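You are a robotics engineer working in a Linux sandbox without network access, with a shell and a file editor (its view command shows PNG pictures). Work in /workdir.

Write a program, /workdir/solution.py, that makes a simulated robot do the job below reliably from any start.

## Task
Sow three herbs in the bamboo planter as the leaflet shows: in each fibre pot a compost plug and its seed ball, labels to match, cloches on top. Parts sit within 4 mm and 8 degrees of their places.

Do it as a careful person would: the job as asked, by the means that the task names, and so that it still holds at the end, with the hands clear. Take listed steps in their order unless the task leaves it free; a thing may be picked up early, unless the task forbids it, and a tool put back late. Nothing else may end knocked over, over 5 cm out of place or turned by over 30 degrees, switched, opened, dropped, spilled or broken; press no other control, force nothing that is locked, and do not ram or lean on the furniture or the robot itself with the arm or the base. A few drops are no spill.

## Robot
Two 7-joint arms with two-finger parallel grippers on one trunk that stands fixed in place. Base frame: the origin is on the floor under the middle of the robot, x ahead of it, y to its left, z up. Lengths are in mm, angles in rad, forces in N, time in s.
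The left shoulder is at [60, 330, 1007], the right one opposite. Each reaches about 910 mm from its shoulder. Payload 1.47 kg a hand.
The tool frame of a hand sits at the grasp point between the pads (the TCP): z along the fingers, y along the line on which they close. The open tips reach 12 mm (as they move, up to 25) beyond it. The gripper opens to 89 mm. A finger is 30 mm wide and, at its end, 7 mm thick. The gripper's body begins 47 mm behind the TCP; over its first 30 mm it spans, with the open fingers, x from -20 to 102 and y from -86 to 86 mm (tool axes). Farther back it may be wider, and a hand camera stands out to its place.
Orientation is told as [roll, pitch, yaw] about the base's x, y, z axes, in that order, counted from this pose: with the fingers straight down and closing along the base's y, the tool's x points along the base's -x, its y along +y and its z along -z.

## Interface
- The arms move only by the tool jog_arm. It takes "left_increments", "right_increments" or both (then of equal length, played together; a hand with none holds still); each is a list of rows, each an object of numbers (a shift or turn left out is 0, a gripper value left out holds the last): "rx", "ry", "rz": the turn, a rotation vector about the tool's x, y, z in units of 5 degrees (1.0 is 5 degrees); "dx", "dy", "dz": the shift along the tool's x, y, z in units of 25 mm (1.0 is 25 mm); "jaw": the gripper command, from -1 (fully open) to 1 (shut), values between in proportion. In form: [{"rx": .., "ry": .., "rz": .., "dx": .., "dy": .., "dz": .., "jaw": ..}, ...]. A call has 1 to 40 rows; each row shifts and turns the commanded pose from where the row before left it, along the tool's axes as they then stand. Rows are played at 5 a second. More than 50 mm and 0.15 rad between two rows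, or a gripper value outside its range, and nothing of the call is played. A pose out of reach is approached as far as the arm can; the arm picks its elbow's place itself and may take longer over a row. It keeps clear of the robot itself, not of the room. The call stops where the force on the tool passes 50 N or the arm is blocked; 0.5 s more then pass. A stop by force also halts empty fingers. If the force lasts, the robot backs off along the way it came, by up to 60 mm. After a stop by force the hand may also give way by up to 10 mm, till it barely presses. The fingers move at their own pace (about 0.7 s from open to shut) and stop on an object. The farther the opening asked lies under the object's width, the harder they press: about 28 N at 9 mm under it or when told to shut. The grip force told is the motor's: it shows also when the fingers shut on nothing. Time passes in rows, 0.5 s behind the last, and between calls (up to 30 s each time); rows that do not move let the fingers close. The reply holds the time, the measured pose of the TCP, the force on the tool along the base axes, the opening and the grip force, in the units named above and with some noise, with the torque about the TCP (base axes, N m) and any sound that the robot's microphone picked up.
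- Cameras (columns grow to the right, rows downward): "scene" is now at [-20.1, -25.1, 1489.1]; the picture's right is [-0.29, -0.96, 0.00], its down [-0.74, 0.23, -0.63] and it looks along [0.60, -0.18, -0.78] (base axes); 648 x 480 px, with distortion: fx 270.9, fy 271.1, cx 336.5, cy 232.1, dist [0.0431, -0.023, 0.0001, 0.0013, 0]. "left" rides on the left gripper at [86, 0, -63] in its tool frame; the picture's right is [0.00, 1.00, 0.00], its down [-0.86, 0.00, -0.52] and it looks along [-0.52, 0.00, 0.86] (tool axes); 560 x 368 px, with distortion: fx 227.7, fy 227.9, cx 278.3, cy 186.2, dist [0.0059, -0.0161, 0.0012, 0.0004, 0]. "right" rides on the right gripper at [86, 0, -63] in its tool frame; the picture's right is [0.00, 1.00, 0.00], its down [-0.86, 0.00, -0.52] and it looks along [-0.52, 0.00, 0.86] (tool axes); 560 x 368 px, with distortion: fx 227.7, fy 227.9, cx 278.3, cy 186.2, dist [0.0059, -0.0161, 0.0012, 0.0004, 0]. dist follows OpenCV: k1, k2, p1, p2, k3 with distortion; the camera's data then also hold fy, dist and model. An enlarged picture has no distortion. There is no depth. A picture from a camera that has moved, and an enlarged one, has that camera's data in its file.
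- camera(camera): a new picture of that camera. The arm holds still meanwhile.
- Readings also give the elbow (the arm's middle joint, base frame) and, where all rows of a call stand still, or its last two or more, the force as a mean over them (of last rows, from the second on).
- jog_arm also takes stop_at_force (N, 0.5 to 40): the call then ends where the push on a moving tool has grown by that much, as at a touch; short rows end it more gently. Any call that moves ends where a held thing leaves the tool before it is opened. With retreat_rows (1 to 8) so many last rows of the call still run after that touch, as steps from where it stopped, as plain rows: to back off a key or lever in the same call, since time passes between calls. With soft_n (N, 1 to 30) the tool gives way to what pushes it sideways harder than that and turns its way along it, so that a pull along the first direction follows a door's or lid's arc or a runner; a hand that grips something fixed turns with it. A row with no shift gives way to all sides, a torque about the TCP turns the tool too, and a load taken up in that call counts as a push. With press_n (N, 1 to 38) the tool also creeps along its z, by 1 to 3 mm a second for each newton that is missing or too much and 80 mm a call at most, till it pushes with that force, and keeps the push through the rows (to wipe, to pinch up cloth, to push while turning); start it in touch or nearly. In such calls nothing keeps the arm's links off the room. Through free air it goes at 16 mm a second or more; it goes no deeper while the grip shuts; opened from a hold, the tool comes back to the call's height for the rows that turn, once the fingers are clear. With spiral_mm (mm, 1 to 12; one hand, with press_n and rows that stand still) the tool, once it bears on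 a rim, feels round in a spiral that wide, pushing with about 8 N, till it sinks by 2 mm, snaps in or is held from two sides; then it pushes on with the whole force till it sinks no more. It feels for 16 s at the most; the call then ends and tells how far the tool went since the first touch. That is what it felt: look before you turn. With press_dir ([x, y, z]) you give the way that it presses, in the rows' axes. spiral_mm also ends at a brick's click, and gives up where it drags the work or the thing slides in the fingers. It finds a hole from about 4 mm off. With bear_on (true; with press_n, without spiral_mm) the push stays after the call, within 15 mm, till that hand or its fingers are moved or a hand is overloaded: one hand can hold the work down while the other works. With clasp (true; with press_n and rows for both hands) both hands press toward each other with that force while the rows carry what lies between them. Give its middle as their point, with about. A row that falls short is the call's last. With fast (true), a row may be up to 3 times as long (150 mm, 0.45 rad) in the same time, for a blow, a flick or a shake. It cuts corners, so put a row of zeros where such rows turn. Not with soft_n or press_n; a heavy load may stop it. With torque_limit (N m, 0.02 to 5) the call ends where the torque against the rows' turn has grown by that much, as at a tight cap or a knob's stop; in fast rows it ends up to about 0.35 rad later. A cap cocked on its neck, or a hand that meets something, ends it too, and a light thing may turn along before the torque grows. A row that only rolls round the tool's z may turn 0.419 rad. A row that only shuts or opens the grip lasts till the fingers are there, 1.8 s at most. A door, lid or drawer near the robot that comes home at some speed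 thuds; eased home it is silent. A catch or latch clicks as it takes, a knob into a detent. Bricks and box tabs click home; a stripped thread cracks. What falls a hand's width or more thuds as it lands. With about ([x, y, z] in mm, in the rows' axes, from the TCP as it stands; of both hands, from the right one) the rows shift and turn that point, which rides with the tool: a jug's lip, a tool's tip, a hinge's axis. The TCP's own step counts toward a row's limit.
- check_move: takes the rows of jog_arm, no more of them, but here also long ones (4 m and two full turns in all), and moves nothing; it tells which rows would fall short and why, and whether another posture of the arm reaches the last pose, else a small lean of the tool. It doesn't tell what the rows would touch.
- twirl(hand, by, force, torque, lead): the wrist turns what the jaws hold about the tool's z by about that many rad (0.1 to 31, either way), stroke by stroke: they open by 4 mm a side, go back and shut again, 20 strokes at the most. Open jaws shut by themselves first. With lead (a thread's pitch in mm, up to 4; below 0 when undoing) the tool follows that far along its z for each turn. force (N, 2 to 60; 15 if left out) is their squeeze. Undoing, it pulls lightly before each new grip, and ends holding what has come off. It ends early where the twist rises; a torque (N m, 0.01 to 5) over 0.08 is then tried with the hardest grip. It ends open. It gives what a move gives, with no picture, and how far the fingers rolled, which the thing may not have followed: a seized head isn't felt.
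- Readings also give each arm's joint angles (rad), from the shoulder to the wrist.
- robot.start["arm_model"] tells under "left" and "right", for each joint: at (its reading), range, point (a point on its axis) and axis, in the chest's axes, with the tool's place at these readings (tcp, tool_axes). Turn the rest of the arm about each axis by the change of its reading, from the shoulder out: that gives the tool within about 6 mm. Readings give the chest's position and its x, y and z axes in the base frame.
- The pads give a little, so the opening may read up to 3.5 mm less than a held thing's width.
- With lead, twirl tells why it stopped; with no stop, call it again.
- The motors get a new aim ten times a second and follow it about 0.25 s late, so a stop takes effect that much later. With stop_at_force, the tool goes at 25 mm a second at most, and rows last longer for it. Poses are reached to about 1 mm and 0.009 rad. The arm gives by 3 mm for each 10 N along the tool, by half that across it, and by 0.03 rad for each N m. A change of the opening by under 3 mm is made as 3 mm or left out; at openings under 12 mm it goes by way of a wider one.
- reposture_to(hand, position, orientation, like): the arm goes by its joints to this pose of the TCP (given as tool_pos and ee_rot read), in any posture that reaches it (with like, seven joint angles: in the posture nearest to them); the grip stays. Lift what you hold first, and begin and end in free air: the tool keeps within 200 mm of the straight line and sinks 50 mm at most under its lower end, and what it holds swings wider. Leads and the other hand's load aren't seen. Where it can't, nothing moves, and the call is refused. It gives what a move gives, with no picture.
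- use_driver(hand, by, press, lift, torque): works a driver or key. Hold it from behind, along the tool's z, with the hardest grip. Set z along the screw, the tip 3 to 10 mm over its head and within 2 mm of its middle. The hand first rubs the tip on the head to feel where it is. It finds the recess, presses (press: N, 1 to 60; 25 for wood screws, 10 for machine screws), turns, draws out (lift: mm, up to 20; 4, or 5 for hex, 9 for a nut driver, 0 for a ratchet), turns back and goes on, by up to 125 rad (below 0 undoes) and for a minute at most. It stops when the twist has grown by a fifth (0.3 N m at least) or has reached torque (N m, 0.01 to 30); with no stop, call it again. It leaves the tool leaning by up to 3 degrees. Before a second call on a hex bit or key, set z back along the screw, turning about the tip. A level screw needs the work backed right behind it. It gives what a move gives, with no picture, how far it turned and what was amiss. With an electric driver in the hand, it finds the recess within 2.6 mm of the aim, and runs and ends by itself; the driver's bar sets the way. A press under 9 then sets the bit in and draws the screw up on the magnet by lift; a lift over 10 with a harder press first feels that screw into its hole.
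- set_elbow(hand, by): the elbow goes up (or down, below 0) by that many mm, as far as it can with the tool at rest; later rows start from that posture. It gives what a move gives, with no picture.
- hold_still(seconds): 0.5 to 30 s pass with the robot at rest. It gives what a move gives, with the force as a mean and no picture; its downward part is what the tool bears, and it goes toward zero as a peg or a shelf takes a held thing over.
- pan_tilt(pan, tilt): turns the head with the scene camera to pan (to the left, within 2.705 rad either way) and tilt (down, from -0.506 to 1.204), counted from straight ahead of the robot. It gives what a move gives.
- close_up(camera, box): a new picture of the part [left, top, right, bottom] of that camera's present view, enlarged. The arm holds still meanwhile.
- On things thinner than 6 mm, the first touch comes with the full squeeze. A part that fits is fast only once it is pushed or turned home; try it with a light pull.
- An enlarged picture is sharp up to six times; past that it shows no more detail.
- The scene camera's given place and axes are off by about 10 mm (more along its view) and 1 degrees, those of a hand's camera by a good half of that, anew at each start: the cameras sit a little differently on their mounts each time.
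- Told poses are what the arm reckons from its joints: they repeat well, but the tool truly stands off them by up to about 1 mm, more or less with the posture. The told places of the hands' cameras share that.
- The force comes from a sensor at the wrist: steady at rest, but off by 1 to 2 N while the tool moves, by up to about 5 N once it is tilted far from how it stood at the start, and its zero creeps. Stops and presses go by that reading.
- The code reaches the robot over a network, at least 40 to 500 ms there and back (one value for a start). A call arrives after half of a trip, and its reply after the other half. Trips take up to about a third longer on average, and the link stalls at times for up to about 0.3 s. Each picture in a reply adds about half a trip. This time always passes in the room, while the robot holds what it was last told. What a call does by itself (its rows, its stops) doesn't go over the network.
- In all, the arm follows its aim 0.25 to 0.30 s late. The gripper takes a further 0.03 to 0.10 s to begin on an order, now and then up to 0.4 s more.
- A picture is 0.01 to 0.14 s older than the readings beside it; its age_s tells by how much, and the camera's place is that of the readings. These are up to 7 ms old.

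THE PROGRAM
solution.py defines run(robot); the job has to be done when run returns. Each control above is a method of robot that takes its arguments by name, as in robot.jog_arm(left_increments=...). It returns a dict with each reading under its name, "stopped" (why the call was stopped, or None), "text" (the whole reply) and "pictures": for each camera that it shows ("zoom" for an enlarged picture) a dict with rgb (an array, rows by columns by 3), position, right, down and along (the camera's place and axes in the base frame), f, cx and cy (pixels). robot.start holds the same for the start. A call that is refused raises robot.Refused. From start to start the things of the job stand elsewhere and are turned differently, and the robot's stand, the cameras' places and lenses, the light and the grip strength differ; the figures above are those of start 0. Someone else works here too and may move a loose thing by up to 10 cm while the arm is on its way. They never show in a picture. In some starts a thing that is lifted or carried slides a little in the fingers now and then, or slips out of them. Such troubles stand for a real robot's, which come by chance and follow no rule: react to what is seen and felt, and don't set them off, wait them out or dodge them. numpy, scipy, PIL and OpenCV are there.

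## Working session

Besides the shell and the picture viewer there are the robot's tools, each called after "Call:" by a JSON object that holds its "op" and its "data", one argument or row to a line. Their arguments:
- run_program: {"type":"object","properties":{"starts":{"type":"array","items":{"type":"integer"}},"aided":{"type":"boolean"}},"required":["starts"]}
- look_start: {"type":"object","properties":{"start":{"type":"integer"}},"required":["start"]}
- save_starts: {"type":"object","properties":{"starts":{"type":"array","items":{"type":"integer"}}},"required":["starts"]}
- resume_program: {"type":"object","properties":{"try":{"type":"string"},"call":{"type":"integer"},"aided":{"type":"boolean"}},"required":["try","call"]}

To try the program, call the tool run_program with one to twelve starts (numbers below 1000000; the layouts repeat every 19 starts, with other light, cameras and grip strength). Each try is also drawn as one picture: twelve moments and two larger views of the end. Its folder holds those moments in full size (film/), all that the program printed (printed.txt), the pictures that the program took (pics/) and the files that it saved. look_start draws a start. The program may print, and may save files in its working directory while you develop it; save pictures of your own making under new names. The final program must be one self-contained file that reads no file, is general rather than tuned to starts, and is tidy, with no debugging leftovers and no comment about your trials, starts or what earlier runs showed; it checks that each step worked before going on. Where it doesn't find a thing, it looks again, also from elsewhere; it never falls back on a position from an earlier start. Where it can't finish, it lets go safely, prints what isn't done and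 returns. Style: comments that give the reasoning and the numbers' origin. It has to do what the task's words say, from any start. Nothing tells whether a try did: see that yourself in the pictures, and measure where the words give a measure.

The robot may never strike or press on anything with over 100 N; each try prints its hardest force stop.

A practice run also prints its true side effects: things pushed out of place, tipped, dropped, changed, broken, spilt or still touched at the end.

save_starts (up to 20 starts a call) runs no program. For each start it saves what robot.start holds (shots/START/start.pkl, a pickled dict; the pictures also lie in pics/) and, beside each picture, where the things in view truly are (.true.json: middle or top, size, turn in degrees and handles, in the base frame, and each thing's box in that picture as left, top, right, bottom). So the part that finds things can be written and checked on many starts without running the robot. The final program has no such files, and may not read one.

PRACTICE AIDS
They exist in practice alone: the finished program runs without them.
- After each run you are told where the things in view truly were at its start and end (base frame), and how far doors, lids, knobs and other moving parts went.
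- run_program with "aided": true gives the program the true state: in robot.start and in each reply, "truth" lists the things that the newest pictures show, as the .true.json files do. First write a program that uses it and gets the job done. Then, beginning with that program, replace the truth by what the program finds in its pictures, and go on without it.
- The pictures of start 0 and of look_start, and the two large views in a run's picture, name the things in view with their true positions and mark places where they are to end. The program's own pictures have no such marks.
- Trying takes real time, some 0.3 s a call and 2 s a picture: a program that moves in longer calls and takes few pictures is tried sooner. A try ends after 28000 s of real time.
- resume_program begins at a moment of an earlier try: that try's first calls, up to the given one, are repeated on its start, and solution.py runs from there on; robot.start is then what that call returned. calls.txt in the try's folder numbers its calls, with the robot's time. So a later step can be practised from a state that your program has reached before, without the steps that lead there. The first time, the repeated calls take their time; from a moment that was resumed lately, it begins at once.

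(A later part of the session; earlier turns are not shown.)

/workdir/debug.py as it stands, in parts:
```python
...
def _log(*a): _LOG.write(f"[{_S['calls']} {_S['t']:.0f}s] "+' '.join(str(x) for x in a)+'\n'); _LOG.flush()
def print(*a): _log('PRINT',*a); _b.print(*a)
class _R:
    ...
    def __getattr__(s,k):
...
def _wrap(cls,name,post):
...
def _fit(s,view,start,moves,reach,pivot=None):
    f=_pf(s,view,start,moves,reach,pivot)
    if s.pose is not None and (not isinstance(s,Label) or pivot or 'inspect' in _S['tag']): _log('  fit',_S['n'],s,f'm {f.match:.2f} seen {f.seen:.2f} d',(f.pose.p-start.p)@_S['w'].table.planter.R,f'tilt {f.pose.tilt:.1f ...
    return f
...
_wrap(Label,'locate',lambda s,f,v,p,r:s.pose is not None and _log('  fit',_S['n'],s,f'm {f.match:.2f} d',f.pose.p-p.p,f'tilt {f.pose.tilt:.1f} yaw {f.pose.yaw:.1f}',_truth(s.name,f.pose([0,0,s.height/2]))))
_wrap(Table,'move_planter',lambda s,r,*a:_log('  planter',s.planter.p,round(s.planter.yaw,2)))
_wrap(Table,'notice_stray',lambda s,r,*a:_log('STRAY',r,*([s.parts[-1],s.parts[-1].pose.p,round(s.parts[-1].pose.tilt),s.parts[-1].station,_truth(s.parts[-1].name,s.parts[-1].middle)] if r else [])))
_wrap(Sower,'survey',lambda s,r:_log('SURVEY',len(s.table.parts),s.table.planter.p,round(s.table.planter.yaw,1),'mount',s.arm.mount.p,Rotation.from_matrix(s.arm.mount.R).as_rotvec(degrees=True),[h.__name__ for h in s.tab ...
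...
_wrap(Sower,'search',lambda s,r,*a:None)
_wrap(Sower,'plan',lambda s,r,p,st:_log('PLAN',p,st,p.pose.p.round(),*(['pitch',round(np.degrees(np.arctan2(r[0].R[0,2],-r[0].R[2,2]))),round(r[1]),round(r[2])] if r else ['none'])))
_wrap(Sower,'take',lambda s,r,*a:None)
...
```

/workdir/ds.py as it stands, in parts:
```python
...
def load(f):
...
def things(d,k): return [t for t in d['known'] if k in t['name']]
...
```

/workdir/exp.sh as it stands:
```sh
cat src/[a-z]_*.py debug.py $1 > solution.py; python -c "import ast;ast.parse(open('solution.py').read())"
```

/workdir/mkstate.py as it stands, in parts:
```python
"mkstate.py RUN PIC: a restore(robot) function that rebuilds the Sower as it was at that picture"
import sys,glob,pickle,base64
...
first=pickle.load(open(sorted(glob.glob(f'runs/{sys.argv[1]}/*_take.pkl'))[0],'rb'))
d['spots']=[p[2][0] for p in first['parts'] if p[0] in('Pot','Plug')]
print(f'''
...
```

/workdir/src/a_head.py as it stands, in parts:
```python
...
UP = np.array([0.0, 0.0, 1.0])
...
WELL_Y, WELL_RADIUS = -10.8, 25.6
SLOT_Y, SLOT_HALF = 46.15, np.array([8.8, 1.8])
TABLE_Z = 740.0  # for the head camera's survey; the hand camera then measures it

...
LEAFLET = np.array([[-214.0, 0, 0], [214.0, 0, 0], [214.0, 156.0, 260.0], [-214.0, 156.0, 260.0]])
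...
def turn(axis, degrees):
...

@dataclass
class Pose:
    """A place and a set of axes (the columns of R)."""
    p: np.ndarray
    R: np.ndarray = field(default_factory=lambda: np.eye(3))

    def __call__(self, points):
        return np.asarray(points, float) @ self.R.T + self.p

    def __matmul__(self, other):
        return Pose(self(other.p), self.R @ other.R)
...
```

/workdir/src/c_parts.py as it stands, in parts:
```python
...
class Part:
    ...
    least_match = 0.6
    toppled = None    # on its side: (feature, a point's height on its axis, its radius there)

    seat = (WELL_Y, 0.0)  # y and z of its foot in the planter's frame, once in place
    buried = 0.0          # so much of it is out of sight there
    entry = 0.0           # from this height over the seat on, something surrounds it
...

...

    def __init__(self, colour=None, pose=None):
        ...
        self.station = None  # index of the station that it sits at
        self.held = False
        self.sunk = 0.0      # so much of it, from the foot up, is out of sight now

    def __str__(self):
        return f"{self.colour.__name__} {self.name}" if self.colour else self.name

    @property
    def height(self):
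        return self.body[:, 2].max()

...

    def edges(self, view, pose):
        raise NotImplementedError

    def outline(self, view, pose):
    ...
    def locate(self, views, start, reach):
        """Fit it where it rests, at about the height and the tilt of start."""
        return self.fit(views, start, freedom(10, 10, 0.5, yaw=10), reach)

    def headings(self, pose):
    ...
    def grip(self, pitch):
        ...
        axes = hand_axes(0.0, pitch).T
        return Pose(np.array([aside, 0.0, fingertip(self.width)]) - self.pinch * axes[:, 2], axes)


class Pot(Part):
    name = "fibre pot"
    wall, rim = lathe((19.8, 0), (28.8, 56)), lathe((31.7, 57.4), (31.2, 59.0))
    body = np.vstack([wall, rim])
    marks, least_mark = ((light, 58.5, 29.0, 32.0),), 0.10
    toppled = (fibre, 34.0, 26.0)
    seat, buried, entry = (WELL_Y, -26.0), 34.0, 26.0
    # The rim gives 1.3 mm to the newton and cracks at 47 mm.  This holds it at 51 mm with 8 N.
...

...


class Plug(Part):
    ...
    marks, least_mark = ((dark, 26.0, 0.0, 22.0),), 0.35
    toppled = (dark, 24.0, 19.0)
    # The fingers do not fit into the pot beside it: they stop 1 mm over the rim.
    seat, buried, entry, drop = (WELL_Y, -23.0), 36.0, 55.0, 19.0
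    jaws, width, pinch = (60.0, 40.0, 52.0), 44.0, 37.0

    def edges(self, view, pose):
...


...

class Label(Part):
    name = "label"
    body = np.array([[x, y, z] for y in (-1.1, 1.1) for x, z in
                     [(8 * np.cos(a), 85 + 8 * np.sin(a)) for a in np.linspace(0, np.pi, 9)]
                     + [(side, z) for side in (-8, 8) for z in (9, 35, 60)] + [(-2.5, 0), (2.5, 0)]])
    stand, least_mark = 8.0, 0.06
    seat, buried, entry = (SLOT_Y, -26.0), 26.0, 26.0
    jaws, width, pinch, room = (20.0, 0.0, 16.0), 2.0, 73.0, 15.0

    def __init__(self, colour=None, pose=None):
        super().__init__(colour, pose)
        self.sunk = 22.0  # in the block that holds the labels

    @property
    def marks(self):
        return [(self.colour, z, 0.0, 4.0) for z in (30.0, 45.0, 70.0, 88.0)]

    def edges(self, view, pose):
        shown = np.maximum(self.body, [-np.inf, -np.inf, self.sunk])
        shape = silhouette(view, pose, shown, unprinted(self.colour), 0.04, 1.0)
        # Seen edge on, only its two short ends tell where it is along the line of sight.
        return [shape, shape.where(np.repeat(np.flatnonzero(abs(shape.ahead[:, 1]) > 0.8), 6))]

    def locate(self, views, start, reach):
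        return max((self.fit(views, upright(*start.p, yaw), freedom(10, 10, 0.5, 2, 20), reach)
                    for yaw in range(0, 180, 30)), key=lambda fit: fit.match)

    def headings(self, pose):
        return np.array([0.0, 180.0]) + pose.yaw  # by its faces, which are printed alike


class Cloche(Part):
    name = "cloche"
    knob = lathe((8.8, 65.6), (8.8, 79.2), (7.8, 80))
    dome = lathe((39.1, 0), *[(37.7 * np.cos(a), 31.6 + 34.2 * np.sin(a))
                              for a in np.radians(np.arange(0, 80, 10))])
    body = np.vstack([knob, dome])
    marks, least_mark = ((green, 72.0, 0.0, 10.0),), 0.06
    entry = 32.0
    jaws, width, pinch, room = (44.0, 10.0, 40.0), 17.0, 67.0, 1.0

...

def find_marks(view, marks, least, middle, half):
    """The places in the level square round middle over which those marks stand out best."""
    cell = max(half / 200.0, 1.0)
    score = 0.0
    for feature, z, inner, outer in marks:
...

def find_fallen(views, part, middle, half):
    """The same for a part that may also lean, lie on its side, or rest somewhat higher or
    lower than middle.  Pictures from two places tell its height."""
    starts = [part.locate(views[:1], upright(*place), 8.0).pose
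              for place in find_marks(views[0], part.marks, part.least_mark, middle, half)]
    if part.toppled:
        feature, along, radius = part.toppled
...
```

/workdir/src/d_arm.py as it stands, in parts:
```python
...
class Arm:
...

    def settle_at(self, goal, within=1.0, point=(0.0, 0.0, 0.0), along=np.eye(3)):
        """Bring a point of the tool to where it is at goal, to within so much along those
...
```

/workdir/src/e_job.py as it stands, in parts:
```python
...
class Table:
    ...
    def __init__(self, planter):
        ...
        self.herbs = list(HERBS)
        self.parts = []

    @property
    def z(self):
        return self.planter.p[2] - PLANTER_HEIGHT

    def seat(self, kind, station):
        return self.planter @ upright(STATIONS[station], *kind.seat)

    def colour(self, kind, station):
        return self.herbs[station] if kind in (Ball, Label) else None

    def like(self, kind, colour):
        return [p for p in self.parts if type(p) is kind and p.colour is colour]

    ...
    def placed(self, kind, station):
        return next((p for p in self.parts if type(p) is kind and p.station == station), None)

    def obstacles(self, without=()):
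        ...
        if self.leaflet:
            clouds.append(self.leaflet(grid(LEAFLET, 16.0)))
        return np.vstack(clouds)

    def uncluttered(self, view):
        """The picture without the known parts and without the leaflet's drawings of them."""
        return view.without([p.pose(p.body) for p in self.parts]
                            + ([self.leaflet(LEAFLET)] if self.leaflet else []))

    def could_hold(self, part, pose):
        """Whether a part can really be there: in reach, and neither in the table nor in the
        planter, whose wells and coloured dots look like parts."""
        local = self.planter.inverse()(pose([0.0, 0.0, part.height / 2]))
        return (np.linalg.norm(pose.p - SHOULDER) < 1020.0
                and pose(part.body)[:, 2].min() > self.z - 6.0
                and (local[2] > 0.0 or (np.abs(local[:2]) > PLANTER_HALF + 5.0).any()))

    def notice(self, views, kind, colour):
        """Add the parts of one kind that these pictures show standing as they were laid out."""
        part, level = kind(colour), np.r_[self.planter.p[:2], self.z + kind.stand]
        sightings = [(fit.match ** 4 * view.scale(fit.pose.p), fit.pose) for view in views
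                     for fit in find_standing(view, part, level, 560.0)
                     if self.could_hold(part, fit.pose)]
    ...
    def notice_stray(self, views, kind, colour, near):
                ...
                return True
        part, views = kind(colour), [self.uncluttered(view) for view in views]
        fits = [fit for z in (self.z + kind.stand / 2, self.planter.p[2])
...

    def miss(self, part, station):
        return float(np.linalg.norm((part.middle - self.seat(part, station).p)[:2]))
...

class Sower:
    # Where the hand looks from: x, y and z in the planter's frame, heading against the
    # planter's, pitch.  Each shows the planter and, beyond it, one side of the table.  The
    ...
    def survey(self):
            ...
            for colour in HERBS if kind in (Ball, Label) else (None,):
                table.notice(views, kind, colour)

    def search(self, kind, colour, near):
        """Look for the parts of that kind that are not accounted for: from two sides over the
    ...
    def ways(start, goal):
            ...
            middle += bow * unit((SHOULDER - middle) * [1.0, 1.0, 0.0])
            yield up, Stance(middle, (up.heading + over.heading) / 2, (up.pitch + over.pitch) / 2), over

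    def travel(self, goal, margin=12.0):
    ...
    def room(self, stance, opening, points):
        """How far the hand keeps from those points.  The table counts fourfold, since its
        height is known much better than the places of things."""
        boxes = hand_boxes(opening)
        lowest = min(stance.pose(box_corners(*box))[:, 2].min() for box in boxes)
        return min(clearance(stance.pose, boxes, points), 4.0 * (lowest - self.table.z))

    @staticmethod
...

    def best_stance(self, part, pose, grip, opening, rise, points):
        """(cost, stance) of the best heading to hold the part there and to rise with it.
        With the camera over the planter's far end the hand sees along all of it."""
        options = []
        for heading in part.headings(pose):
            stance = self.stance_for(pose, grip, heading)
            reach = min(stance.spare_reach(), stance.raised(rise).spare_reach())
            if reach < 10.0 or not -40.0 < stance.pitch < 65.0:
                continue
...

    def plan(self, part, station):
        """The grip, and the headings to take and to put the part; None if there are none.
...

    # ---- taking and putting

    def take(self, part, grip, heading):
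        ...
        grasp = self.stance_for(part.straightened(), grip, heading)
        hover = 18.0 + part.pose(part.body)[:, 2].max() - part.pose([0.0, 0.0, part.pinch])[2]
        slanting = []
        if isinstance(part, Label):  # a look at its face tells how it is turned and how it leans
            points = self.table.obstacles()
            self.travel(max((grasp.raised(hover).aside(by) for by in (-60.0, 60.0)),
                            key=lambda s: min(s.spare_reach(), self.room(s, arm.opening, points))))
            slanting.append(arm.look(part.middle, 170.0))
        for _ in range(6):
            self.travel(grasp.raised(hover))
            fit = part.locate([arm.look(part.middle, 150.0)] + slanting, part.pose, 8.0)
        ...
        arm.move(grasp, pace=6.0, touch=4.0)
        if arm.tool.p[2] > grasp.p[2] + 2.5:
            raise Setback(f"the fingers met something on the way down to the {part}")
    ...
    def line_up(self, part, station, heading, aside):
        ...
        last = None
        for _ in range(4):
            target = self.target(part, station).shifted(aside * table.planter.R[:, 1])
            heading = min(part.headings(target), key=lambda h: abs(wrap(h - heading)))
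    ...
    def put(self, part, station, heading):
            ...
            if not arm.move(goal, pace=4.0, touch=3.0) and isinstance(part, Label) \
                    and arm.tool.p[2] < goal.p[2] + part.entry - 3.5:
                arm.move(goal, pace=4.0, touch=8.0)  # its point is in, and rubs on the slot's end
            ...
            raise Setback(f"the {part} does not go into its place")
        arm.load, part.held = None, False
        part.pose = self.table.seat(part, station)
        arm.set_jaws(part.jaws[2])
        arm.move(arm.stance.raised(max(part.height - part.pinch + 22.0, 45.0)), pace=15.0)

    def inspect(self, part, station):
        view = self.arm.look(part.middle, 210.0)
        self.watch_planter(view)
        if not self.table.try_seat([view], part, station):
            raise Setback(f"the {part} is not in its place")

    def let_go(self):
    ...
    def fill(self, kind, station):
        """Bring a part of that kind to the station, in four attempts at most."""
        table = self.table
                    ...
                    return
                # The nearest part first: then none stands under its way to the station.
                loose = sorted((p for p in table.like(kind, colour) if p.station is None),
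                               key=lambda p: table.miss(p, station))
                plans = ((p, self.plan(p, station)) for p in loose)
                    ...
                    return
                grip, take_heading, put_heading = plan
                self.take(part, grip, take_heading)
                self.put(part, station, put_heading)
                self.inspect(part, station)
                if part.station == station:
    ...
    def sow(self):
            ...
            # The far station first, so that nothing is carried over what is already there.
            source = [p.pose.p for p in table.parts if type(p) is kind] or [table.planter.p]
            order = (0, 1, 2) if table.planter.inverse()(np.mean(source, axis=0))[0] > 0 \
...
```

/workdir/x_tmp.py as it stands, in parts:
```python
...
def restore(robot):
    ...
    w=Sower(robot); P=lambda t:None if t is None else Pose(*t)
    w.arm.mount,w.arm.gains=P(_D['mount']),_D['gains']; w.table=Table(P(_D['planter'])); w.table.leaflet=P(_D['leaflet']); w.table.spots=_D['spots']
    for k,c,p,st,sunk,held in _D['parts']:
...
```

```bash
cd /workdir && cp -r src src_v2 && python - <<'E'
s=open('src/c_parts.py').read()
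def rep(a,b):
    global s
    assert s.count(a)==1,(s.count(a),a)
    s=s.replace(a,b)
rep('''    toppled = None    # on its side: (feature, a point's height on its axis, its radius there)

    seat = (WELL_Y, 0.0)  # y and z of its foot in the planter's frame, once in place
''','''    sunk = 0.0        # so much of it, from the foot up, is out of sight now

    lying = None  # its tilt when it lies on its side
    blot = None   # what stands out then: (feature, height on its axis, radius)
    hold = None   # where the pads meet it then: (height on its axis, mm aside, mm from the tips)

    seat = (WELL_Y, 0.0)  # y and z of its foot in the planter's frame, once in place
''')
rep('''        self.held = False
        self.sunk = 0.0      # so much of it, from the foot up, is out of sight now
''','''        self.held = False
''')
rep('''    def edges(self, view, pose):
        raise NotImplementedError
''','''    @property
    def fallen(self):
        return self.lying is not None and self.pose.tilt > STRAIGHT

    def laid(self, middle, direction, tilt):
        """Its pose round that middle, tilted towards that bearing."""
        axes = turn("z", direction) @ turn("y", tilt)
        return Pose(middle - self.height / 2 * axes[:, 2], axes)

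    def edges(self, view, pose):
        raise NotImplementedError
''')
rep('''        return self.fit(views, start, freedom(10, 10, 0.5, yaw=10), reach)
''','''        moves = freedom(10, 10, 3, 3, 10) if start.tilt > STRAIGHT else freedom(10, 10, 0.5)
        return self.fit(views, start, moves, reach)
''')
rep('''        return Pose(np.array([aside, 0.0, fingertip(self.width)]) - self.pinch * axes[:, 2], axes)
''','''        return Pose(np.array([aside, 0.0, fingertip(self.width)]) - self.pinch * axes[:, 2], axes)

    def righting_grip(self, pitch):
        """The same for a part that is taken fallen and stands upright at that pitch."""
        height, aside, depth = self.hold
        point = np.array([np.sign(pitch) * aside, 0.0, fingertip(self.width) - depth])
        axes = hand_axes(0.0, pitch).T
        return Pose(point - height * axes[:, 2], axes)
''')
rep('''    toppled = (fibre, 34.0, 26.0)
''','''    lying, blot, hold = 79.0, (fibre, 34.0, 26.0), (50.0, 0.0, 12.0)
''')
rep('''    toppled = (dark, 24.0, 19.0)
    # The fingers do not fit into the pot beside it: they stop 1 mm over the rim.
    seat, buried, entry, drop = (WELL_Y, -23.0), 36.0, 55.0, 19.0
    jaws, width, pinch = (60.0, 40.0, 52.0), 44.0, 37.0
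''','''    lying, blot, hold = 80.0, (dark, 24.0, 19.0), (38.0, 0.0, 10.0)
    # The fingers do not fit into the pot beside it: they stop 2 mm over the rim.
    seat, buried, entry, drop = (WELL_Y, -23.0), 36.0, 55.0, 24.0
    jaws, width, pinch = (60.0, 40.0, 52.0), 44.0, 34.0
''')
a=s.index('class Label(Part):'); b=s.index('class Cloche(Part):')
s=s[:a]+'''class Label(Part):
    name = "label"
    face = ([(8 * np.cos(a), 85 + 8 * np.sin(a)) for a in np.linspace(0, np.pi, 9)]
            + [(side, z) for side in (-8, 8) for z in (9, 35, 60)] + [(-2.5, 0), (2.5, 0)])
    body = np.array([[x, y, z] for x, z in face for y in (-1.1, 1.1)])
    stand, sunk, least_mark = 8.0, 22.0, 0.06  # in a block that is 30 mm high
    seat, buried, entry = (SLOT_Y, -26.0), 26.0, 26.0
    jaws, width, pinch, room = (20.0, 0.0, 16.0), 2.0, 73.0, 15.0

    @property
    def marks(self):
        return [(self.colour, z, 0.0, 4.0) for z in (30.0, 45.0, 70.0, 88.0)]

    def edges(self, view, pose):
        shown = np.maximum(self.body, [-np.inf, -np.inf, self.sunk])
        shape = silhouette(view, pose, shown, unprinted(self.colour), 0.04, 1.0)
        # Seen edge on, only its two short ends tell where it is along the line of sight.
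        return [shape, shape.where(np.repeat(np.flatnonzero(abs(shape.ahead[:, 1]) > 0.8), 6))]

    def locate(self, views, start, reach):
        return max((self.fit(views, upright(*start.p, yaw), freedom(10, 10, 0.5, 2, 20), reach)
                    for yaw in range(0, 180, 30)), key=lambda fit: fit.match)

    def headings(self, pose):
        return np.array([-90.0, 90.0]) + bearing(pose.R[:, 1])  # its faces are printed alike


class FlatLabel(Label):
    """A label that has fallen on its face.  The fingers can only get at its edges, with the
    corner that touches the table, so its y runs across its width."""
    body = Label.body @ turn("z", 90.0)
    stand, sunk, marks = 0.0, 0.0, ()
    lying, hold = 90.0, (80.0, 13.0, 2.0)
    seat, drop = (SLOT_Y, -26.0, 90.0), 8.0  # the drop keeps pitched fingers off the pot
    jaws, width = (28.0, 9.0, 24.0), 16.0
    locate = Part.locate

    @property
    def blot(self):
        return unprinted(self.colour), 85.0, 8.0


'''+s[b:]
a=s.index('def find_fallen(')
s=s[:a]+'''def find_stray(views, part, middle, half):
    """The same for a part that may also lean, lie on its side, or rest somewhat higher or
    lower than middle.  Pictures from two places tell its height."""
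    starts = [part.locate(views[:1], upright(*place), 8.0).pose for place in
              (find_marks(views[0], part.marks, part.least_mark, middle, half) if part.marks else [])]
    if part.lying:
        feature, along, radius = part.blot
        rise = 1.0 if isinstance(part, Label) else radius
        for place in find_marks(views[0], [(feature, rise, 0.0, radius)], 0.03, middle, half)[:4]:
            # From one direction to the next, the foot moves by 20 mm.
            for direction in np.arange(0.0, 360.0, np.degrees(20.0 / along)):
                pose = part.laid(place + rise * UP, direction, part.lying)
                starts.append(pose.shifted((part.height / 2 - along) * pose.R[:, 2]))
    lean = 0.0 if isinstance(part, Ball) else 10.0
    fits = [part.fit(views, start, freedom(10, 10, 10, lean, 2 * lean), 12.0, part.height / 2)
            for start in starts]
    return [fit for fit in fits if fit.match > part.least_match and fit.seen > 0.5]
'''
rep('''    starts = [part.locate(views[:1], upright(*place), 8.0).pose for place in
              (find_marks(views[0], part.marks, part.least_mark, middle, half) if part.marks else [])]
''','''    starts = [part.locate(views[:1], upright(*place), 8.0).pose
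              for place in find_marks(views[0], part.marks, part.least_mark, middle, half)]
''')
rep('''    cell = max(half / 200.0, 1.0)
''','''    if not marks:
        return []
    cell = max(half / 200.0, 1.0)
''')
open('src/c_parts.py','w').write(s)

s=open('src/e_job.py').read()
rep('''        self.parts = []

''','''        self.parts = []
        self.block = None  # corners of the top of the block that holds the labels
        self.spots = []    # places that are known to be on the table

''')
rep("if type(p) is kind and p.colour is colour]","if isinstance(p, kind) and p.colour is colour]")
rep("        return next((p for p in self.parts if type(p) is kind and p.station == station), None)",
    "        return next((p for p in self.parts if isinstance(p, kind) and p.station == station), None)")
rep('''            clouds.append(self.leaflet(grid(LEAFLET, 16.0)))
        return np.vstack(clouds)
''','''            clouds.append(self.leaflet(grid(LEAFLET, 16.0)))
        if self.block is not None:
            clouds.append(grid(self.block, 10.0))
        return np.vstack(clouds)

    def note_layout(self):
        """What the parts tell as they are laid out: the labels show where their block is,
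        and the table surely runs on between the pots and the plugs."""
        labels = [p.pose.p for p in self.parts if isinstance(p, Label)]
        if len(labels) > 1:
            frame = upright(*np.mean(labels, axis=0)[:2], self.z, bearing(labels[1] - labels[0]))
            self.block = frame(rectangle(BLOCK_HALF, BLOCK_HEIGHT))
        places = [p.pose.p for p in self.parts if isinstance(p, (Pot, Plug))]
        self.spots = [(a + b) / 2 for a, b in itertools.combinations_with_replacement(places, 2)]

    def free_spots(self, part):
        """The five spots with the most room, and with 60 mm round them at least."""
        points = self.obstacles([part])
        room = [np.linalg.norm((points - spot)[:, :2], axis=1).min() for spot in self.spots]
        return [self.spots[i] for i in np.argsort(room)[::-1][:5] if room[i] > 60.0]
''')
a=s.index("        part, views = kind(colour), [self.uncluttered"); b=s.index("    def miss(self, part")
s=s[:a]+'''        views = [self.uncluttered(view) for view in views]
        shapes = [kind(colour)] + ([FlatLabel(colour)] if kind is Label else [])
        found = [(fit, part) for part in shapes for z in (self.z + part.stand / 2, self.planter.p[2])
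                 for fit in find_stray(views, part, np.r_[near[:2], z], 320.0)
                 if self.could_hold(part, fit.pose)]
        if found:
            fit, part = max(found, key=lambda pair: pair[0].match)
            part.pose = self.at_rest(part, fit.pose)
            self.parts.append(part)
        return bool(found)

    def at_rest(self, part, pose):
        """A pose that was measured from afar, set right on the level that the part rests on."""
        for tilt in (0.0, part.lying):
            if tilt is not None and abs(pose.tilt - tilt) < STRAIGHT and type(part) is not Label:
                pose = part.laid(pose([0.0, 0.0, part.height / 2]), bearing(pose.R[:, 2]), tilt)
        gaps = np.array([self.z, self.z + part.stand, self.planter.p[2]]) \\
            - pose(part.body)[:, 2].min()
        gap = min(gaps, key=abs)
        return pose.shifted(gap * UP) if abs(gap) < 6.0 else pose

    def try_seat(self, views, part, station):
        """Measure the part at that station; returns whether it shows there.  It counts as in
        place within 3 mm and 6 degrees, which leaves the rest of the task's 4 mm and 8 degrees
        for the error of measuring.  What lies deep in a pot cannot be taken out again."""
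        seat, part.sunk = self.seat(part, station), part.buried
        moves = freedom(4, 4, 0.5, 0.0 if isinstance(part, Ball) else 2.0)
        fit = max((part.fit(views, seat.shifted(by), moves, 5.0)
                   for by in [np.zeros(3), *circle(3.0, 0.0, 5)]), key=lambda fit: fit.match)
        if fit.match < 0.55 or fit.seen < 0.3:
            return False
        part.pose = fit.pose
        if isinstance(part, (Plug, Ball)) or self.miss(part, station) < 3.0 and fit.pose.tilt < 6.0:
            part.station = station
        return True

'''+s[b:]
rep('''                table.notice(views, kind, colour)
''','''                table.notice(views, kind, colour)
        table.note_layout()
''')
rep('''        """How far the hand keeps from those points.  The table counts fourfold, since its
        height is known much better than the places of things."""
        boxes = hand_boxes(opening)
        lowest = min(stance.pose(box_corners(*box))[:, 2].min() for box in boxes)
        return min(clearance(stance.pose, boxes, points), 4.0 * (lowest - self.table.z))
''','''        """How far the hand keeps from those points and, but for its fingertips, from the table.
        That counts fourfold, since its height is known much better than the places of things."""
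        boxes = hand_boxes(opening)
        return min(clearance(stance.pose, boxes, points),
                   4.0 * (lowest(stance.pose, boxes[2:]) - self.table.z))
''')
a=s.index("    def plan(self, part, station):"); b=s.index("    # ---- taking and putting")
s=s[:a]+'''    def best_plan(self, part, grips, goals, station=None):
        """The cheapest way to bring the part to one of the goals with one of the grips, or None.
        The hand pitches only as far as the reach, the neighbours or the part's tilt call for."""
        table, source = self.table, part.straightened()
        at_source = table.obstacles([part])
        # The fingers end just over the pot that takes a plug or a ball.
        at_goal = table.obstacles([part] + [p for p in table.parts if station is not None
                                            and p.station == station
                                            and isinstance(part, (Plug, Ball))])
        carry = table.planter.p[2] + (95.0 if isinstance(part, (Cloche, Label)) else 50.0)
        least, plan = np.inf, None
        for grip in grips:
            first, take = self.best_stance(part, source, grip, part.jaws[0], carry, at_source)
            for goal in goals if first < least else []:
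                second, put = self.best_stance(part, goal, grip, part.jaws[2], carry, at_goal)
                if first + second < least:
                    least, plan = first + second, Plan(grip, take, put, station is not None)
        return plan

    def plan(self, part, station):
        """A fallen part is first stood up on a free spot; a label cannot stand, and goes straight
        to its slot.  If it lies awkwardly for that, it is laid down again across the arm's way."""
        seat = [self.table.seat(part, station).shifted(part.drop * UP)]
        if not part.fallen:
            pitches = sorted(range(-25 if part.pose.tilt > STRAIGHT else 0, 60, 5), key=abs)
            return self.best_plan(part, [part.grip(pitch) for pitch in pitches], seat, station)
        grips = [part.righting_grip(pitch) for pitch in range(-105, 106, 5)]
        spots = self.table.free_spots(part)
        if isinstance(part, Label):
            plan = self.best_plan(part, grips, seat, station)
        else:
            plan = self.best_plan(part, grips, [upright(*spot) for spot in spots])
        across = [part.laid(spot, bearing(spot - SHOULDER) + 90.0, part.lying) for spot in spots]
        return plan or self.best_plan(part, grips, [
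            pose.shifted((self.table.z - pose(part.body)[:, 2].min()) * UP) for pose in across])

'''+s[b:]
rep('''    def best_stance(self, part, pose, grip, opening, rise, points):
        """(cost, stance) of the best heading to hold the part there and to rise with it.
        With the camera over the planter's far end the hand sees along all of it."""
''','''    def best_stance(self, part, pose, grip, opening, carry, points):
        """(cost, stance) of the best heading to hold the part there and to raise it to the
        height carry.  With the camera over the planter's far end the hand sees along all of it."""
''')
rep("stance.raised(rise).spare_reach())","stance.raised(carry - pose.p[2]).spare_reach())")
rep("not -40.0 < stance.pitch < 65.0","not -38.0 < stance.pitch < 66.0")
rep('''class Sower:
''','''@dataclass
class Plan:
    grip: Pose
    take: Stance
    put: Stance
    seats: bool  # whether it ends in the planter rather than on a free spot


class Sower:
''')
rep('''        hover = 18.0 + part.pose(part.body)[:, 2].max() - part.pose([0.0, 0.0, part.pinch])[2]
        slanting = []
        if isinstance(part, Label):  # a look at its face tells how it is turned and how it leans
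''','''        hover = 17.0 + part.pose(part.body)[:, 2].max() - lowest(grasp.pose, hand_boxes(part.width))
        slanting = []
        # A second look, from the side, tells how a part leans and how a label is turned.
        if isinstance(part, Label) or part.pose.tilt > STRAIGHT:
''')
rep("if arm.tool.p[2] > grasp.p[2] + 2.5:","if arm.tool.p[2] > grasp.p[2] + 4.5:")
rep('''        if isinstance(part, Label):
            moves.append(np.r_[zero, 0.5 * ahead])
''','''        if isinstance(part, (Label, Plug)):  # a plug may lie along one pad with its taper
            moves.append(np.r_[zero, (3.0 if isinstance(part, Plug) else 0.5) * ahead])
''')
rep('''                    and arm.tool.p[2] < goal.p[2] + part.entry - 3.5:''','''                    and arm.tool.p[2] < seated.p[2] + part.entry - 3.5:''')
rep('''        arm.load, part.held = None, False
        part.pose = self.table.seat(part, station)
        arm.set_jaws(part.jaws[2])
        arm.move(arm.stance.raised(max(part.height - part.pinch + 22.0, 45.0)), pace=15.0)

    def inspect(self, part, station):
        view = self.arm.look(part.middle, 210.0)
        self.watch_planter(view)
        if not self.table.try_seat([view], part, station):
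            raise Setback(f"the {part} is not in its place")
''','''        self.release(part, self.table.seat(part, station))

    def set_down(self, part, stance):
        """Lower the part onto a free spot until it touches the table, and let it go."""
        arm = self.arm
        self.travel(stance.raised(34.0))
        arm.move(stance.raised(-4.0), pace=4.0, touch=3.0)
        self.release(part, self.table.at_rest(part, arm.tool @ arm.grip))

    def release(self, part, pose):
        arm = self.arm
        arm.load, part.held, part.pose = None, False, pose
        arm.set_jaws(part.jaws[2])
        clear = pose(part.body)[:, 2].max() + 20.0 - lowest(arm.tool, hand_boxes(arm.opening))
        arm.move(arm.stance.raised(max(clear, 45.0)), pace=15.0)

    def centre(self, plug, station):
        """A plug may bounce aside as it lands.  Fingertips 12 mm apart fit into the pot and
        bridge its hollow; they press on it lightly and slide it to the middle."""
        arm, outlook = self.arm, self.arm.stance
        way = (self.table.seat(plug, station).p - plug.middle) * [1.0, 1.0, 0.0]
        on_top = Stance(plug.pose([0.0, 0.0, plug.height]) + fingertip(12.0) * UP, outlook.heading)
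        arm.set_jaws(12.0)
        arm.settle_at(on_top.raised(20.0), 0.7)
        arm.move(on_top.raised(-4.0), pace=4.0, touch=2.0)
        arm.slide(way, 4.0)
        arm.move(arm.stance.raised(20.0), outlook, pace=12.0)
        arm.set_jaws(plug.jaws[2])

    def inspect(self, part, station):
        """A plug is held to 1.8 mm, since its ball adds up to 1.4 mm to that."""
        for corrections_left in (2, 1, 0):
            view = self.arm.look(part.middle, 210.0)
            self.watch_planter(view)
            if not self.table.try_seat([view], part, station):
                raise Setback(f"the {part} is not in its place")
            if not (isinstance(part, Plug) and corrections_left
                    and self.table.miss(part, station) > 1.8):
                return
            self.centre(part, station)
''')
rep('''in four attempts at most."""''','''in six attempts at most."""''')
rep('''        for _ in range(4):
            part = None''','''        for _ in range(6):
            part = None''')
rep('''                # The nearest part first: then none stands under its way to the station.
''','''                # The nearest part first: then none stands under its way to the station.
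                # A fallen one comes last, when there is more room round it.
''')
rep("key=lambda p: table.miss(p, station))","key=lambda p: (p.fallen, table.miss(p, station)))")
rep('''                grip, take_heading, put_heading = plan
                self.take(part, grip, take_heading)
                self.put(part, station, put_heading)
''','''                self.take(part, plan.grip, plan.take.heading)
                if not plan.seats:
                    self.set_down(part, plan.put)
                    continue
                self.put(part, station, plan.put.heading)
''')
rep("for p in table.parts if type(p) is kind]","for p in table.parts if isinstance(p, kind)]")
rep('''            yield up, Stance(middle, (up.heading + over.heading) / 2, (up.pitch + over.pitch) / 2), over
''','''            heading, pitch = (up.heading + over.heading) / 2, (up.pitch + over.pitch) / 2
            yield up, Stance(middle, heading, pitch), over
''')
open('src/e_job.py','w').write(s)

s=open('src/d_arm.py').read()
rep('''    def settle_at(''','''    def slide(self, way, force):
        """Shift the tool by way while it presses on what it touches with that force."""
        poses = [self.tool.shifted(share * way) for share in (0, 0, 0.25, 0.5, 0.75, 1, 1, 1)]
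        self.read(self.robot.jog_arm(right_increments=rows_through(self.tool, poses),
                                     press_n=force))
        self.aim = self.tool

    def settle_at(''')
open('src/d_arm.py','w').write(s)

s=open('src/a_head.py').read()
rep('''@dataclass
class Stance:''','''def lowest(tool, boxes):
    return min(tool(box_corners(*box))[:, 2].min() for box in boxes)


@dataclass
class Stance:''')
rep('''TABLE_Z = 740.0''','''BLOCK_HALF, BLOCK_HEIGHT = np.array([75.0, 15.0]), 30.0  # the block that holds the labels
TABLE_Z = 740.0''')
open('src/a_head.py','w').write(s)
E
python - <<'E'
import re
s=open('/workdir/debug.py').read()
s=s.replace("*(['pitch',round(np.degrees(np.arctan2(r[0].R[0,2],-r[0].R[2,2]))),round(r[1]),round(r[2])] if r else ['none'])","type(p).__name__,'tilt',round(p.pose.tilt),*(['take',round(r.take.heading),round(r.take.pitch),'put',round(r.put.heading),round(r.put.pitch),r.put.p.round(),r.seats] if r else ['none'])")
s=s.replace("""    if s.pose is not None and (not isinstance(s,Label) or pivot or 'inspect' in _S['tag']): _log(""","""    if s.pose is not None and (type(s) is not Label or pivot) and 'inspect' not in _S['tag']: _log(""")
s=s.replace("_wrap(Table,'move_planter'","_wrap(Table,'try_seat',lambda s,r,v,p,st:_log('  SEAT',_S['n'],p,st,r,*([(s.seat(p,st).inverse()(p.middle))[:2],round(p.pose.tilt,1)] if r else [])))\n_wrap(Table,'move_planter'")
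s=s.replace("[s.parts[-1],s.parts[-1].pose.p,","[s.parts[-1],type(s.parts[-1]).__name__,s.parts[-1].pose.p,")
open('/workdir/debug.py','w').write(s)
E
sh build.sh dev; awk 'length>100{print FILENAME": "FNR}' src/*.py; cat dv.py | head -30
```

```text
1694 solution.py
src/e_job.py: 110
import glob,types,sys
src=''.join(open(f).read() for f in sorted(glob.glob('/workdir/src/[a-z]_*.py')))
open('/workdir/lib.py','w').write(src)
from lib import *
from ds import *
def tool_of(d): return Pose(*d['pose'])
def mkview(d,mount=None,gains=1.0):
    v=View(d['pic'],mount,gains)
    if d['cam']=='right':
        for lo,hi in hand_boxes(d['width'])[:6]: v.hide(tool_of(d)(box_corners(lo,hi)),2.0 if mount is not None else 7)
    return v
def draw(view,outline,pose,im=None,s=1,col=(0,255,0)):
    if im is None: im=cv2.resize(np.clip(view.rgb*(0.6+0.4*view.free[...,None]),0,255).astype(np.uint8)[...,::-1].copy(),None,fx=s,fy=s,interpolation=cv2.INTER_CUBIC)
    for e in outline(view,pose):
        for u in view.project(pose(e.points)): cv2.circle(im,tuple(((u+.5)*s-.5).round().astype(int).tolist()),0 if s<2 else 1,col,-1)
    return im
import pickle
CAL=pickle.load(open('/workdir/cal.pkl','rb'))
def calof(r):
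    mp,mR,pp,yaw,g=CAL[r]; return Pose(mp,mR),upright(*pp,yaw),g
def get(r,pat,i=-1):
    fs=files(r,pat)
    if not fs: return None,None
    d=load(fs[i]); m,pl,g=calof(r)
    return d,(mkview(d,m,g) if d['cam']=='right' else mkview(d))
def true_pose(t): return upright(t['centre'][0],t['centre'][1],t['foot_top_z'][0],t['yaw'])
def central(d,v,key):
    ts=things(d,key); return min(ts,key=lambda t:np.linalg.norm(v.project(np.array(t['centre']))-v.size/2))
np.set_printoptions(precision=2,suppress=True,linewidth=200)
```

```bash
cd /workdir && python - <<'E'
s=open('src/e_job.py').read()
s=s.replace('''        found = [(fit, part) for part in shapes for z in (self.z + part.stand / 2, self.planter.p[2])
''','''        found = [(fit, part) for part in shapes
                 for z in (self.z + part.stand / 2, self.planter.p[2])
''')
open('src/e_job.py','w').write(s)
s=open('mkstate.py').read()
s=s.replace("d['spots']=[p[2][0] for p in first['parts'] if p[0] in('Pot','Plug')]","d['first']=first['parts']")
s=s.replace("; w.table.spots=_D['spots']","\n    w.table.parts=[globals()[k](c and globals()[c],P(p)) for k,c,p,*_ in _D['first']]; w.table.note_layout(); w.table.parts=[]")
open('mkstate.py','w').write(s)
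E
cat > x_sab.py <<'E'

# dev only: let go of a part in mid-air, to exercise the recovery
import random as _rnd
class _RS(_R):
    def jog_arm(s,**kw):
        w=_S.get('w'); rows=kw.get('right_increments'); load=w and w.arm.load
        if load and rows and len(rows)>9 and len(kw)==1 and _SAB.get(load.name,0)>0 and not getattr(w,'_relay',0) and load.pose.tilt<8:
            _SAB[load.name]-=1; k=_RNG.randint(0,max(1,int(len(rows)*_FR)))
            rows=[dict(r) for r in rows[:k+2]]; rows[k]['jaw']=float(1-2*load.jaws[0]/89)
            _R.__getattr__(s,'jog_arm')(right_increments=rows)
            _log('SABOTAGE',load,k)
            return _R.__getattr__(s,'jog_arm')(right_increments=[{'jaw':float(1-2*load.jaws[1]/89)}])
        return _R.__getattr__(s,'jog_arm')(**kw)
def run(robot):
    global _RNG
    _RNG=_rnd.Random(_SEED+int(robot.start['right_tool_pos'][0]*10))
    r=_RS(robot)
    try:
        if 'restore' in globals():
            w=restore(r); w.survey=lambda:None
            try: w.sow(_KINDS) if 0 else w.sow()
            except Setback as e: print('Giving up',e); w.let_go()
            w.report()
        else: _run(r)
    except _Done: pass
    except Exception: _log(_tb.format_exc()); raise
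class _Done(Exception): pass
_fill=Sower.fill
def _f(s,kind,st):
    if kind.name==_STOP: raise _Done
    _fill(s,kind,st)
Sower.fill=_f
E
ls runs/023_start12/*.pkl | tail -3; (python mkstate.py 023_start12 30; echo "_SAB={};_SEED=0;_FR=.5;_STOP='seed ball'"; cat x_sab.py) > x_tmp.py; sh exp.sh x_tmp.py
```

```text
runs/023_start12/029_Plug_take.pkl
runs/023_start12/030_Plug1_line_up.pkl
runs/023_start12/031_Plug1_inspect.pkl
```

```bash
cd /workdir && (python mkstate.py 023_start12 31; cat <<'E'
_SAB={};_SEED=0;_FR=.5;_STOP='seed ball'
_r0=restore
def restore(r):
    w=_r0(r)
    for p in w.table.parts:
        if p.station is None and type(p) is Plug and p.pose.tilt<8: p.station=1
    return w
E
cat x_sab.py) > x_tmp.py; sh exp.sh x_tmp.py
```

```text
(no output)
```

Call:
{"op": "resume_program", "data": {
  "try": "023_start12",
  "call": 103,
  "aided": true
}}

```text
start 12: the program ran to its end; ended at 234 s after 28 calls; force stops 0; side effects: none; picture: runs/027_start12/film.png
truly, at the start (base frame, mm): bamboo planter middle [644.0, -249.0, 757.0], turned -41.0 degrees; fibre pot middle [400.0, -137.0, 769.0], turned -49.0 degrees; compost plug middle [295.0, -88.0, 761.0], turned -31.0 degrees; red seed ball middle [525.0, -323.0, 761.0], turned -48.0 degrees; red basil label middle [632.0, -412.0, 794.0], turned -34.0 degrees; clear cloche middle [739.0, -503.0, 780.0], turned -41.0 degrees; fibre pot middle [482.0, -105.0, 769.0], turned -45.0 degrees; compost plug middle [360.0, -45.0, 761.0], turned -33.0 degrees; yellow seed ball middle [459.0, -248.0, 761.0], turned -48.0 degrees; yellow dill label middle [674.0, -440.0, 794.0], turned -34.0 degrees; clear cloche middle [831.0, -384.0, 780.0], turned -44.0 degrees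; fibre pot middle [621.0, -14.0, 769.0], turned -32.0 degrees; compost plug middle [457.0, 19.0, 761.0], turned -32.0 degrees; blue seed ball middle [492.0, -285.0, 761.0], turned -48.0 degrees; blue parsley label middle [590.0, -385.0, 794.0], turned -34.0 degrees; clear cloche middle [836.0, -546.0, 780.0], turned -49.0 degrees
truly, at the end (base frame, mm): bamboo planter middle [644.0, -249.0, 757.0], turned -41.0 degrees; fibre pot middle [570.0, -199.0, 777.0], turned -49.0 degrees; compost plug middle [638.0, -258.0, 772.0], turned -27.0 degrees; red seed ball middle [525.0, -323.0, 761.0], turned -48.0 degrees; red basil label middle [632.0, -412.0, 794.0], turned -34.0 degrees; clear cloche middle [739.0, -503.0, 780.0], turned -41.0 degrees; fibre pot middle [703.0, -315.0, 777.0], turned -60.0 degrees; compost plug middle [704.0, -314.0, 772.0], turned -27.0 degrees; yellow seed ball middle [459.0, -248.0, 761.0], turned -48.0 degrees; yellow dill label middle [674.0, -440.0, 794.0], turned -34.0 degrees; clear cloche middle [831.0, -384.0, 780.0], turned -44.0 degrees; fibre pot middle [637.0, -257.0, 777.0], turned -17.0 degrees; compost plug middle [569.0, -200.0, 772.0], turned -133.0 degrees; blue seed ball middle [492.0, -285.0, 761.0], turned -48.0 degrees; blue parsley label middle [590.0, -385.0, 794.0], turned -34.0 degrees; clear cloche middle [836.0, -546.0, 780.0], turned -49.0 degrees
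```

```bash
cd /workdir && cut -c1-230 runs/027_start12/log.txt | head -80
```

```text
[0 0s] PLAN compost plug 0 [479.  57. 754.] Plug tilt 78 take 240 -18 put 135 60 [288. -81. 784.] False
[1 186s]   jaws 60.0 60.0 0.0
[2 191s]   move [447.  122.4 827.9] 240 -18.2 top 875 {'pace': 40.0} err [-0.7 -0.6  1. ] [ 0.1  0.3 -0.3] q [ 0.6  0.9  0.4  1.1 -0.3  1.5 -0. ] F [0.3, 0.1, 0.2] 60.0 0.1 
[4 194s]   move [499.2  92.8 827.9] 240 -18.2 top 829 {'pace': 40.0} err [-0.3  0.4  1.2] [0.1 0.1 0.3] q [ 0.6  1.   0.4  1.  -0.4  1.5 -0.1] F [0.2, -0.1, 0.0] 60.0 0.1 
[5 194s]   fit 2 compost plug m 0.99 seen 0.99 d [ 0.34 -0.78  0.49] tilt 79.0 | est-true [-0.23 -0.57 -0.83] tilt 80
[6 197s]   move [498.8  92.4 774. ] 241 -19.0 top 774 {'pace': 6.0, 'touch': 4.0} err [0.4 0.2 0.2] [-0.1 -0.2 -0.2] q [ 0.6  1.   0.4  1.  -0.4  1.4 -0.1] F [0.1, -0.1, 0.1] 60.0 0.0 
[7 199s]   jaws 40.0 44.9 10.3
[8 200s]   move [499.2  92.6 808.3] 241 -19.0 top 808 {'pace': 12.0} err [ 0.2 -0.3 -0.3] [-0.2  0.3 -0. ] q [ 0.6  1.   0.4  1.  -0.4  1.5 -0.1] F [0.1, -0.2, -0.2] 44.9 10.7 
[9 206s]   move [288.4 -81.5 817.5] 135 60.0 top 818 {'pace': 30.0} err [ 0.4 -0.5  1.1] [-0.1 -0.   0.5] q [ 1.1  0.3  0.3  2.4 -0.9  1.4  2.8] F [0.2, 0.1, -0.1] 44.9 11.0 
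[10 209s]    reply ["stopped in row 11 (right hand): the force on the tool changed by as much as was asked; the commanded pose now lies on the row's line, as far along as the tool g"] [289.1, -81.7, 785.1] [-0.1, 0.0, -0.2] 44.9
[10 209s]   move [288.4 -81.5 779.5] 135 60.0 top 780 {'pace': 4.0, 'touch': 3.0} err [ 0.7 -0.2  5.6] [-0.1 -0.  -0.1] q [ 1.1  0.4  0.3  2.3 -0.9  1.4  2.8] F [-0.1, 0.0, -0.2] 44.9 10.8 STOPPED
[11 210s]   jaws 52.0 52.0 0.0
[12 212s]   move [289.2 -81.7 830.1] 135 60.1 top 830 {'pace': 15.0} err [-0.3  0.1 -0.1] [-0.  0. -0.] q [ 1.1  0.3  0.3  2.4 -0.9  1.4  2.7] F [0.1, 0.0, -0.2] 52.0 0.1 
[12 212s] PLAN compost plug 0 [298. -90. 739.] Plug tilt 0 take 135 0 put 135 0 [ 569. -200.  831.] True
[13 213s]   jaws 60.0 60.0 0.0
[14 217s]   move [297.7 -90.  822.3] 135 0.0 top 830 {'pace': 40.0} err [ 0.4 -0.8  0.1] [ 0.   0.  -0.1] q [ 0.9 -0.2 -0.1  2.7 -0.   0.6  1.6] F [0.2, -0.1, -0.1] 60.0 0.1 
[15 217s]   fit 3 compost plug m 0.99 seen 1.00 d [-1.26 -0.73  0.31] tilt 0.0 | est-true [-0.77  0.31 -0.37] tilt 0
[16 219s]   move [296.2 -89.7 796.6] 135 0.0 top 797 {'pace': 6.0, 'touch': 4.0} err [-0.1 -0.7  0.7] [ 0.   0.  -0.1] q [ 0.9 -0.1 -0.1  2.7 -0.   0.5  1.6] F [0.0, -0.2, 0.0] 60.0 0.1 
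[17 220s]   jaws 40.0 44.9 10.5
[18 222s]   move [296.1 -90.3 831.5] 135 0.0 top 832 {'pace': 12.0} err [0.2 0.  0. ] [ 0.1 -0.1  0. ] q [ 0.9 -0.2 -0.1  2.7 -0.   0.6  1.6] F [0.2, -0.1, -0.3] 44.9 10.6 
[19 226s]   move [ 569.3 -200.4  870.2] 135 0.0 top 880 {'pace': 30.0} err [ 0.6  0.5 -0.2] [ 0.   0.  -0.1] q [ 0.6  0.3 -0.4  2.   0.2  0.9  0.9] F [0.3, -0.1, -0.4] 44.9 10.3 
[20 226s]   fit 4 compost plug m 0.97 seen 0.80 d [ 0.31 -0.83  0.9 ] tilt 0.3 | est-true [-0.69 -0.35 -0.03] tilt 0
[20 226s]   fit 4 compost plug m 0.97 seen 0.80 d [ 0.31 -0.83  0.9 ] tilt 0.3 | est-true [-0.69 -0.34 -0.03] tilt 0
[20 226s]   planter [ 643.32 -248.66  772.82] -40.63
[21 227s]   move [ 569.9 -199.6  870.2] 135 0.0 top 870 {} err [0.3 0.7 0. ] [ 0.   0.  -0.1] q [ 0.6  0.3 -0.4  2.   0.2  0.9  0.9] F [0.1, 0.1, -0.3] 44.9 10.3 
[22 228s]   move [ 569.9 -199.6  870.2] 135 0.0 top 870 {} err [ 0.3  0.6 -0.1] [0.  0.  0.4] q [ 0.6  0.3 -0.4  2.   0.2  0.9  0.9] F [0.1, -0.2, -0.1] 44.9 10.2 
[23 231s]   move [ 569.9 -199.6  832.2] 135 0.0 top 832 {'pace': 4.0, 'touch': 3.0} err [-0.4 -0.6  0. ] [ 0.   0.  -0.1] q [ 0.6  0.4 -0.4  2.   0.2  0.8  0.9] F [0.1, 0.0, -0.1] 44.9 10.2 
[24 232s]   jaws 52.0 52.0 0.0
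[25 234s]   move [ 569.6 -200.2  877.3] 135 0.0 top 877 {'pace': 15.0} err [-0.6  0.4 -0.1] [0. 0. 0.] q [ 0.6  0.3 -0.4  2.   0.1  0.9  0.9] F [0.1, -0.3, -0.2] 52.0 0.0 
[26 234s]   planter [ 643.27 -248.69  772.82] -40.63
[26 234s]   SEAT 5 compost plug 0 True [-0.58 -0.91] 0.8
[26 234s] INSPECT compost plug 0 1.08 [-0.58 -0.91] 0.8
```

```bash
cd /workdir && (echo "_SAB={'fibre pot':2,'compost plug':2};_SEED=0;_FR=.6;_STOP='seed ball'"; cat x_sab.py) > x_tmp.py; sh exp.sh x_tmp.py; cat > rs.sh <<'E'
for d in runs/$1_*; do echo "== $d"; grep -E "PRINT|SABOT|STRAY|Trace|Error|PLAN.*(none|False|tilt [1-9][0-9])|$2" $d/log.txt | grep -v "Not done" | cut -c1-${3:-190}; grep -c "Not done" $d/log.txt; done
E
```

```text
(no output)
```

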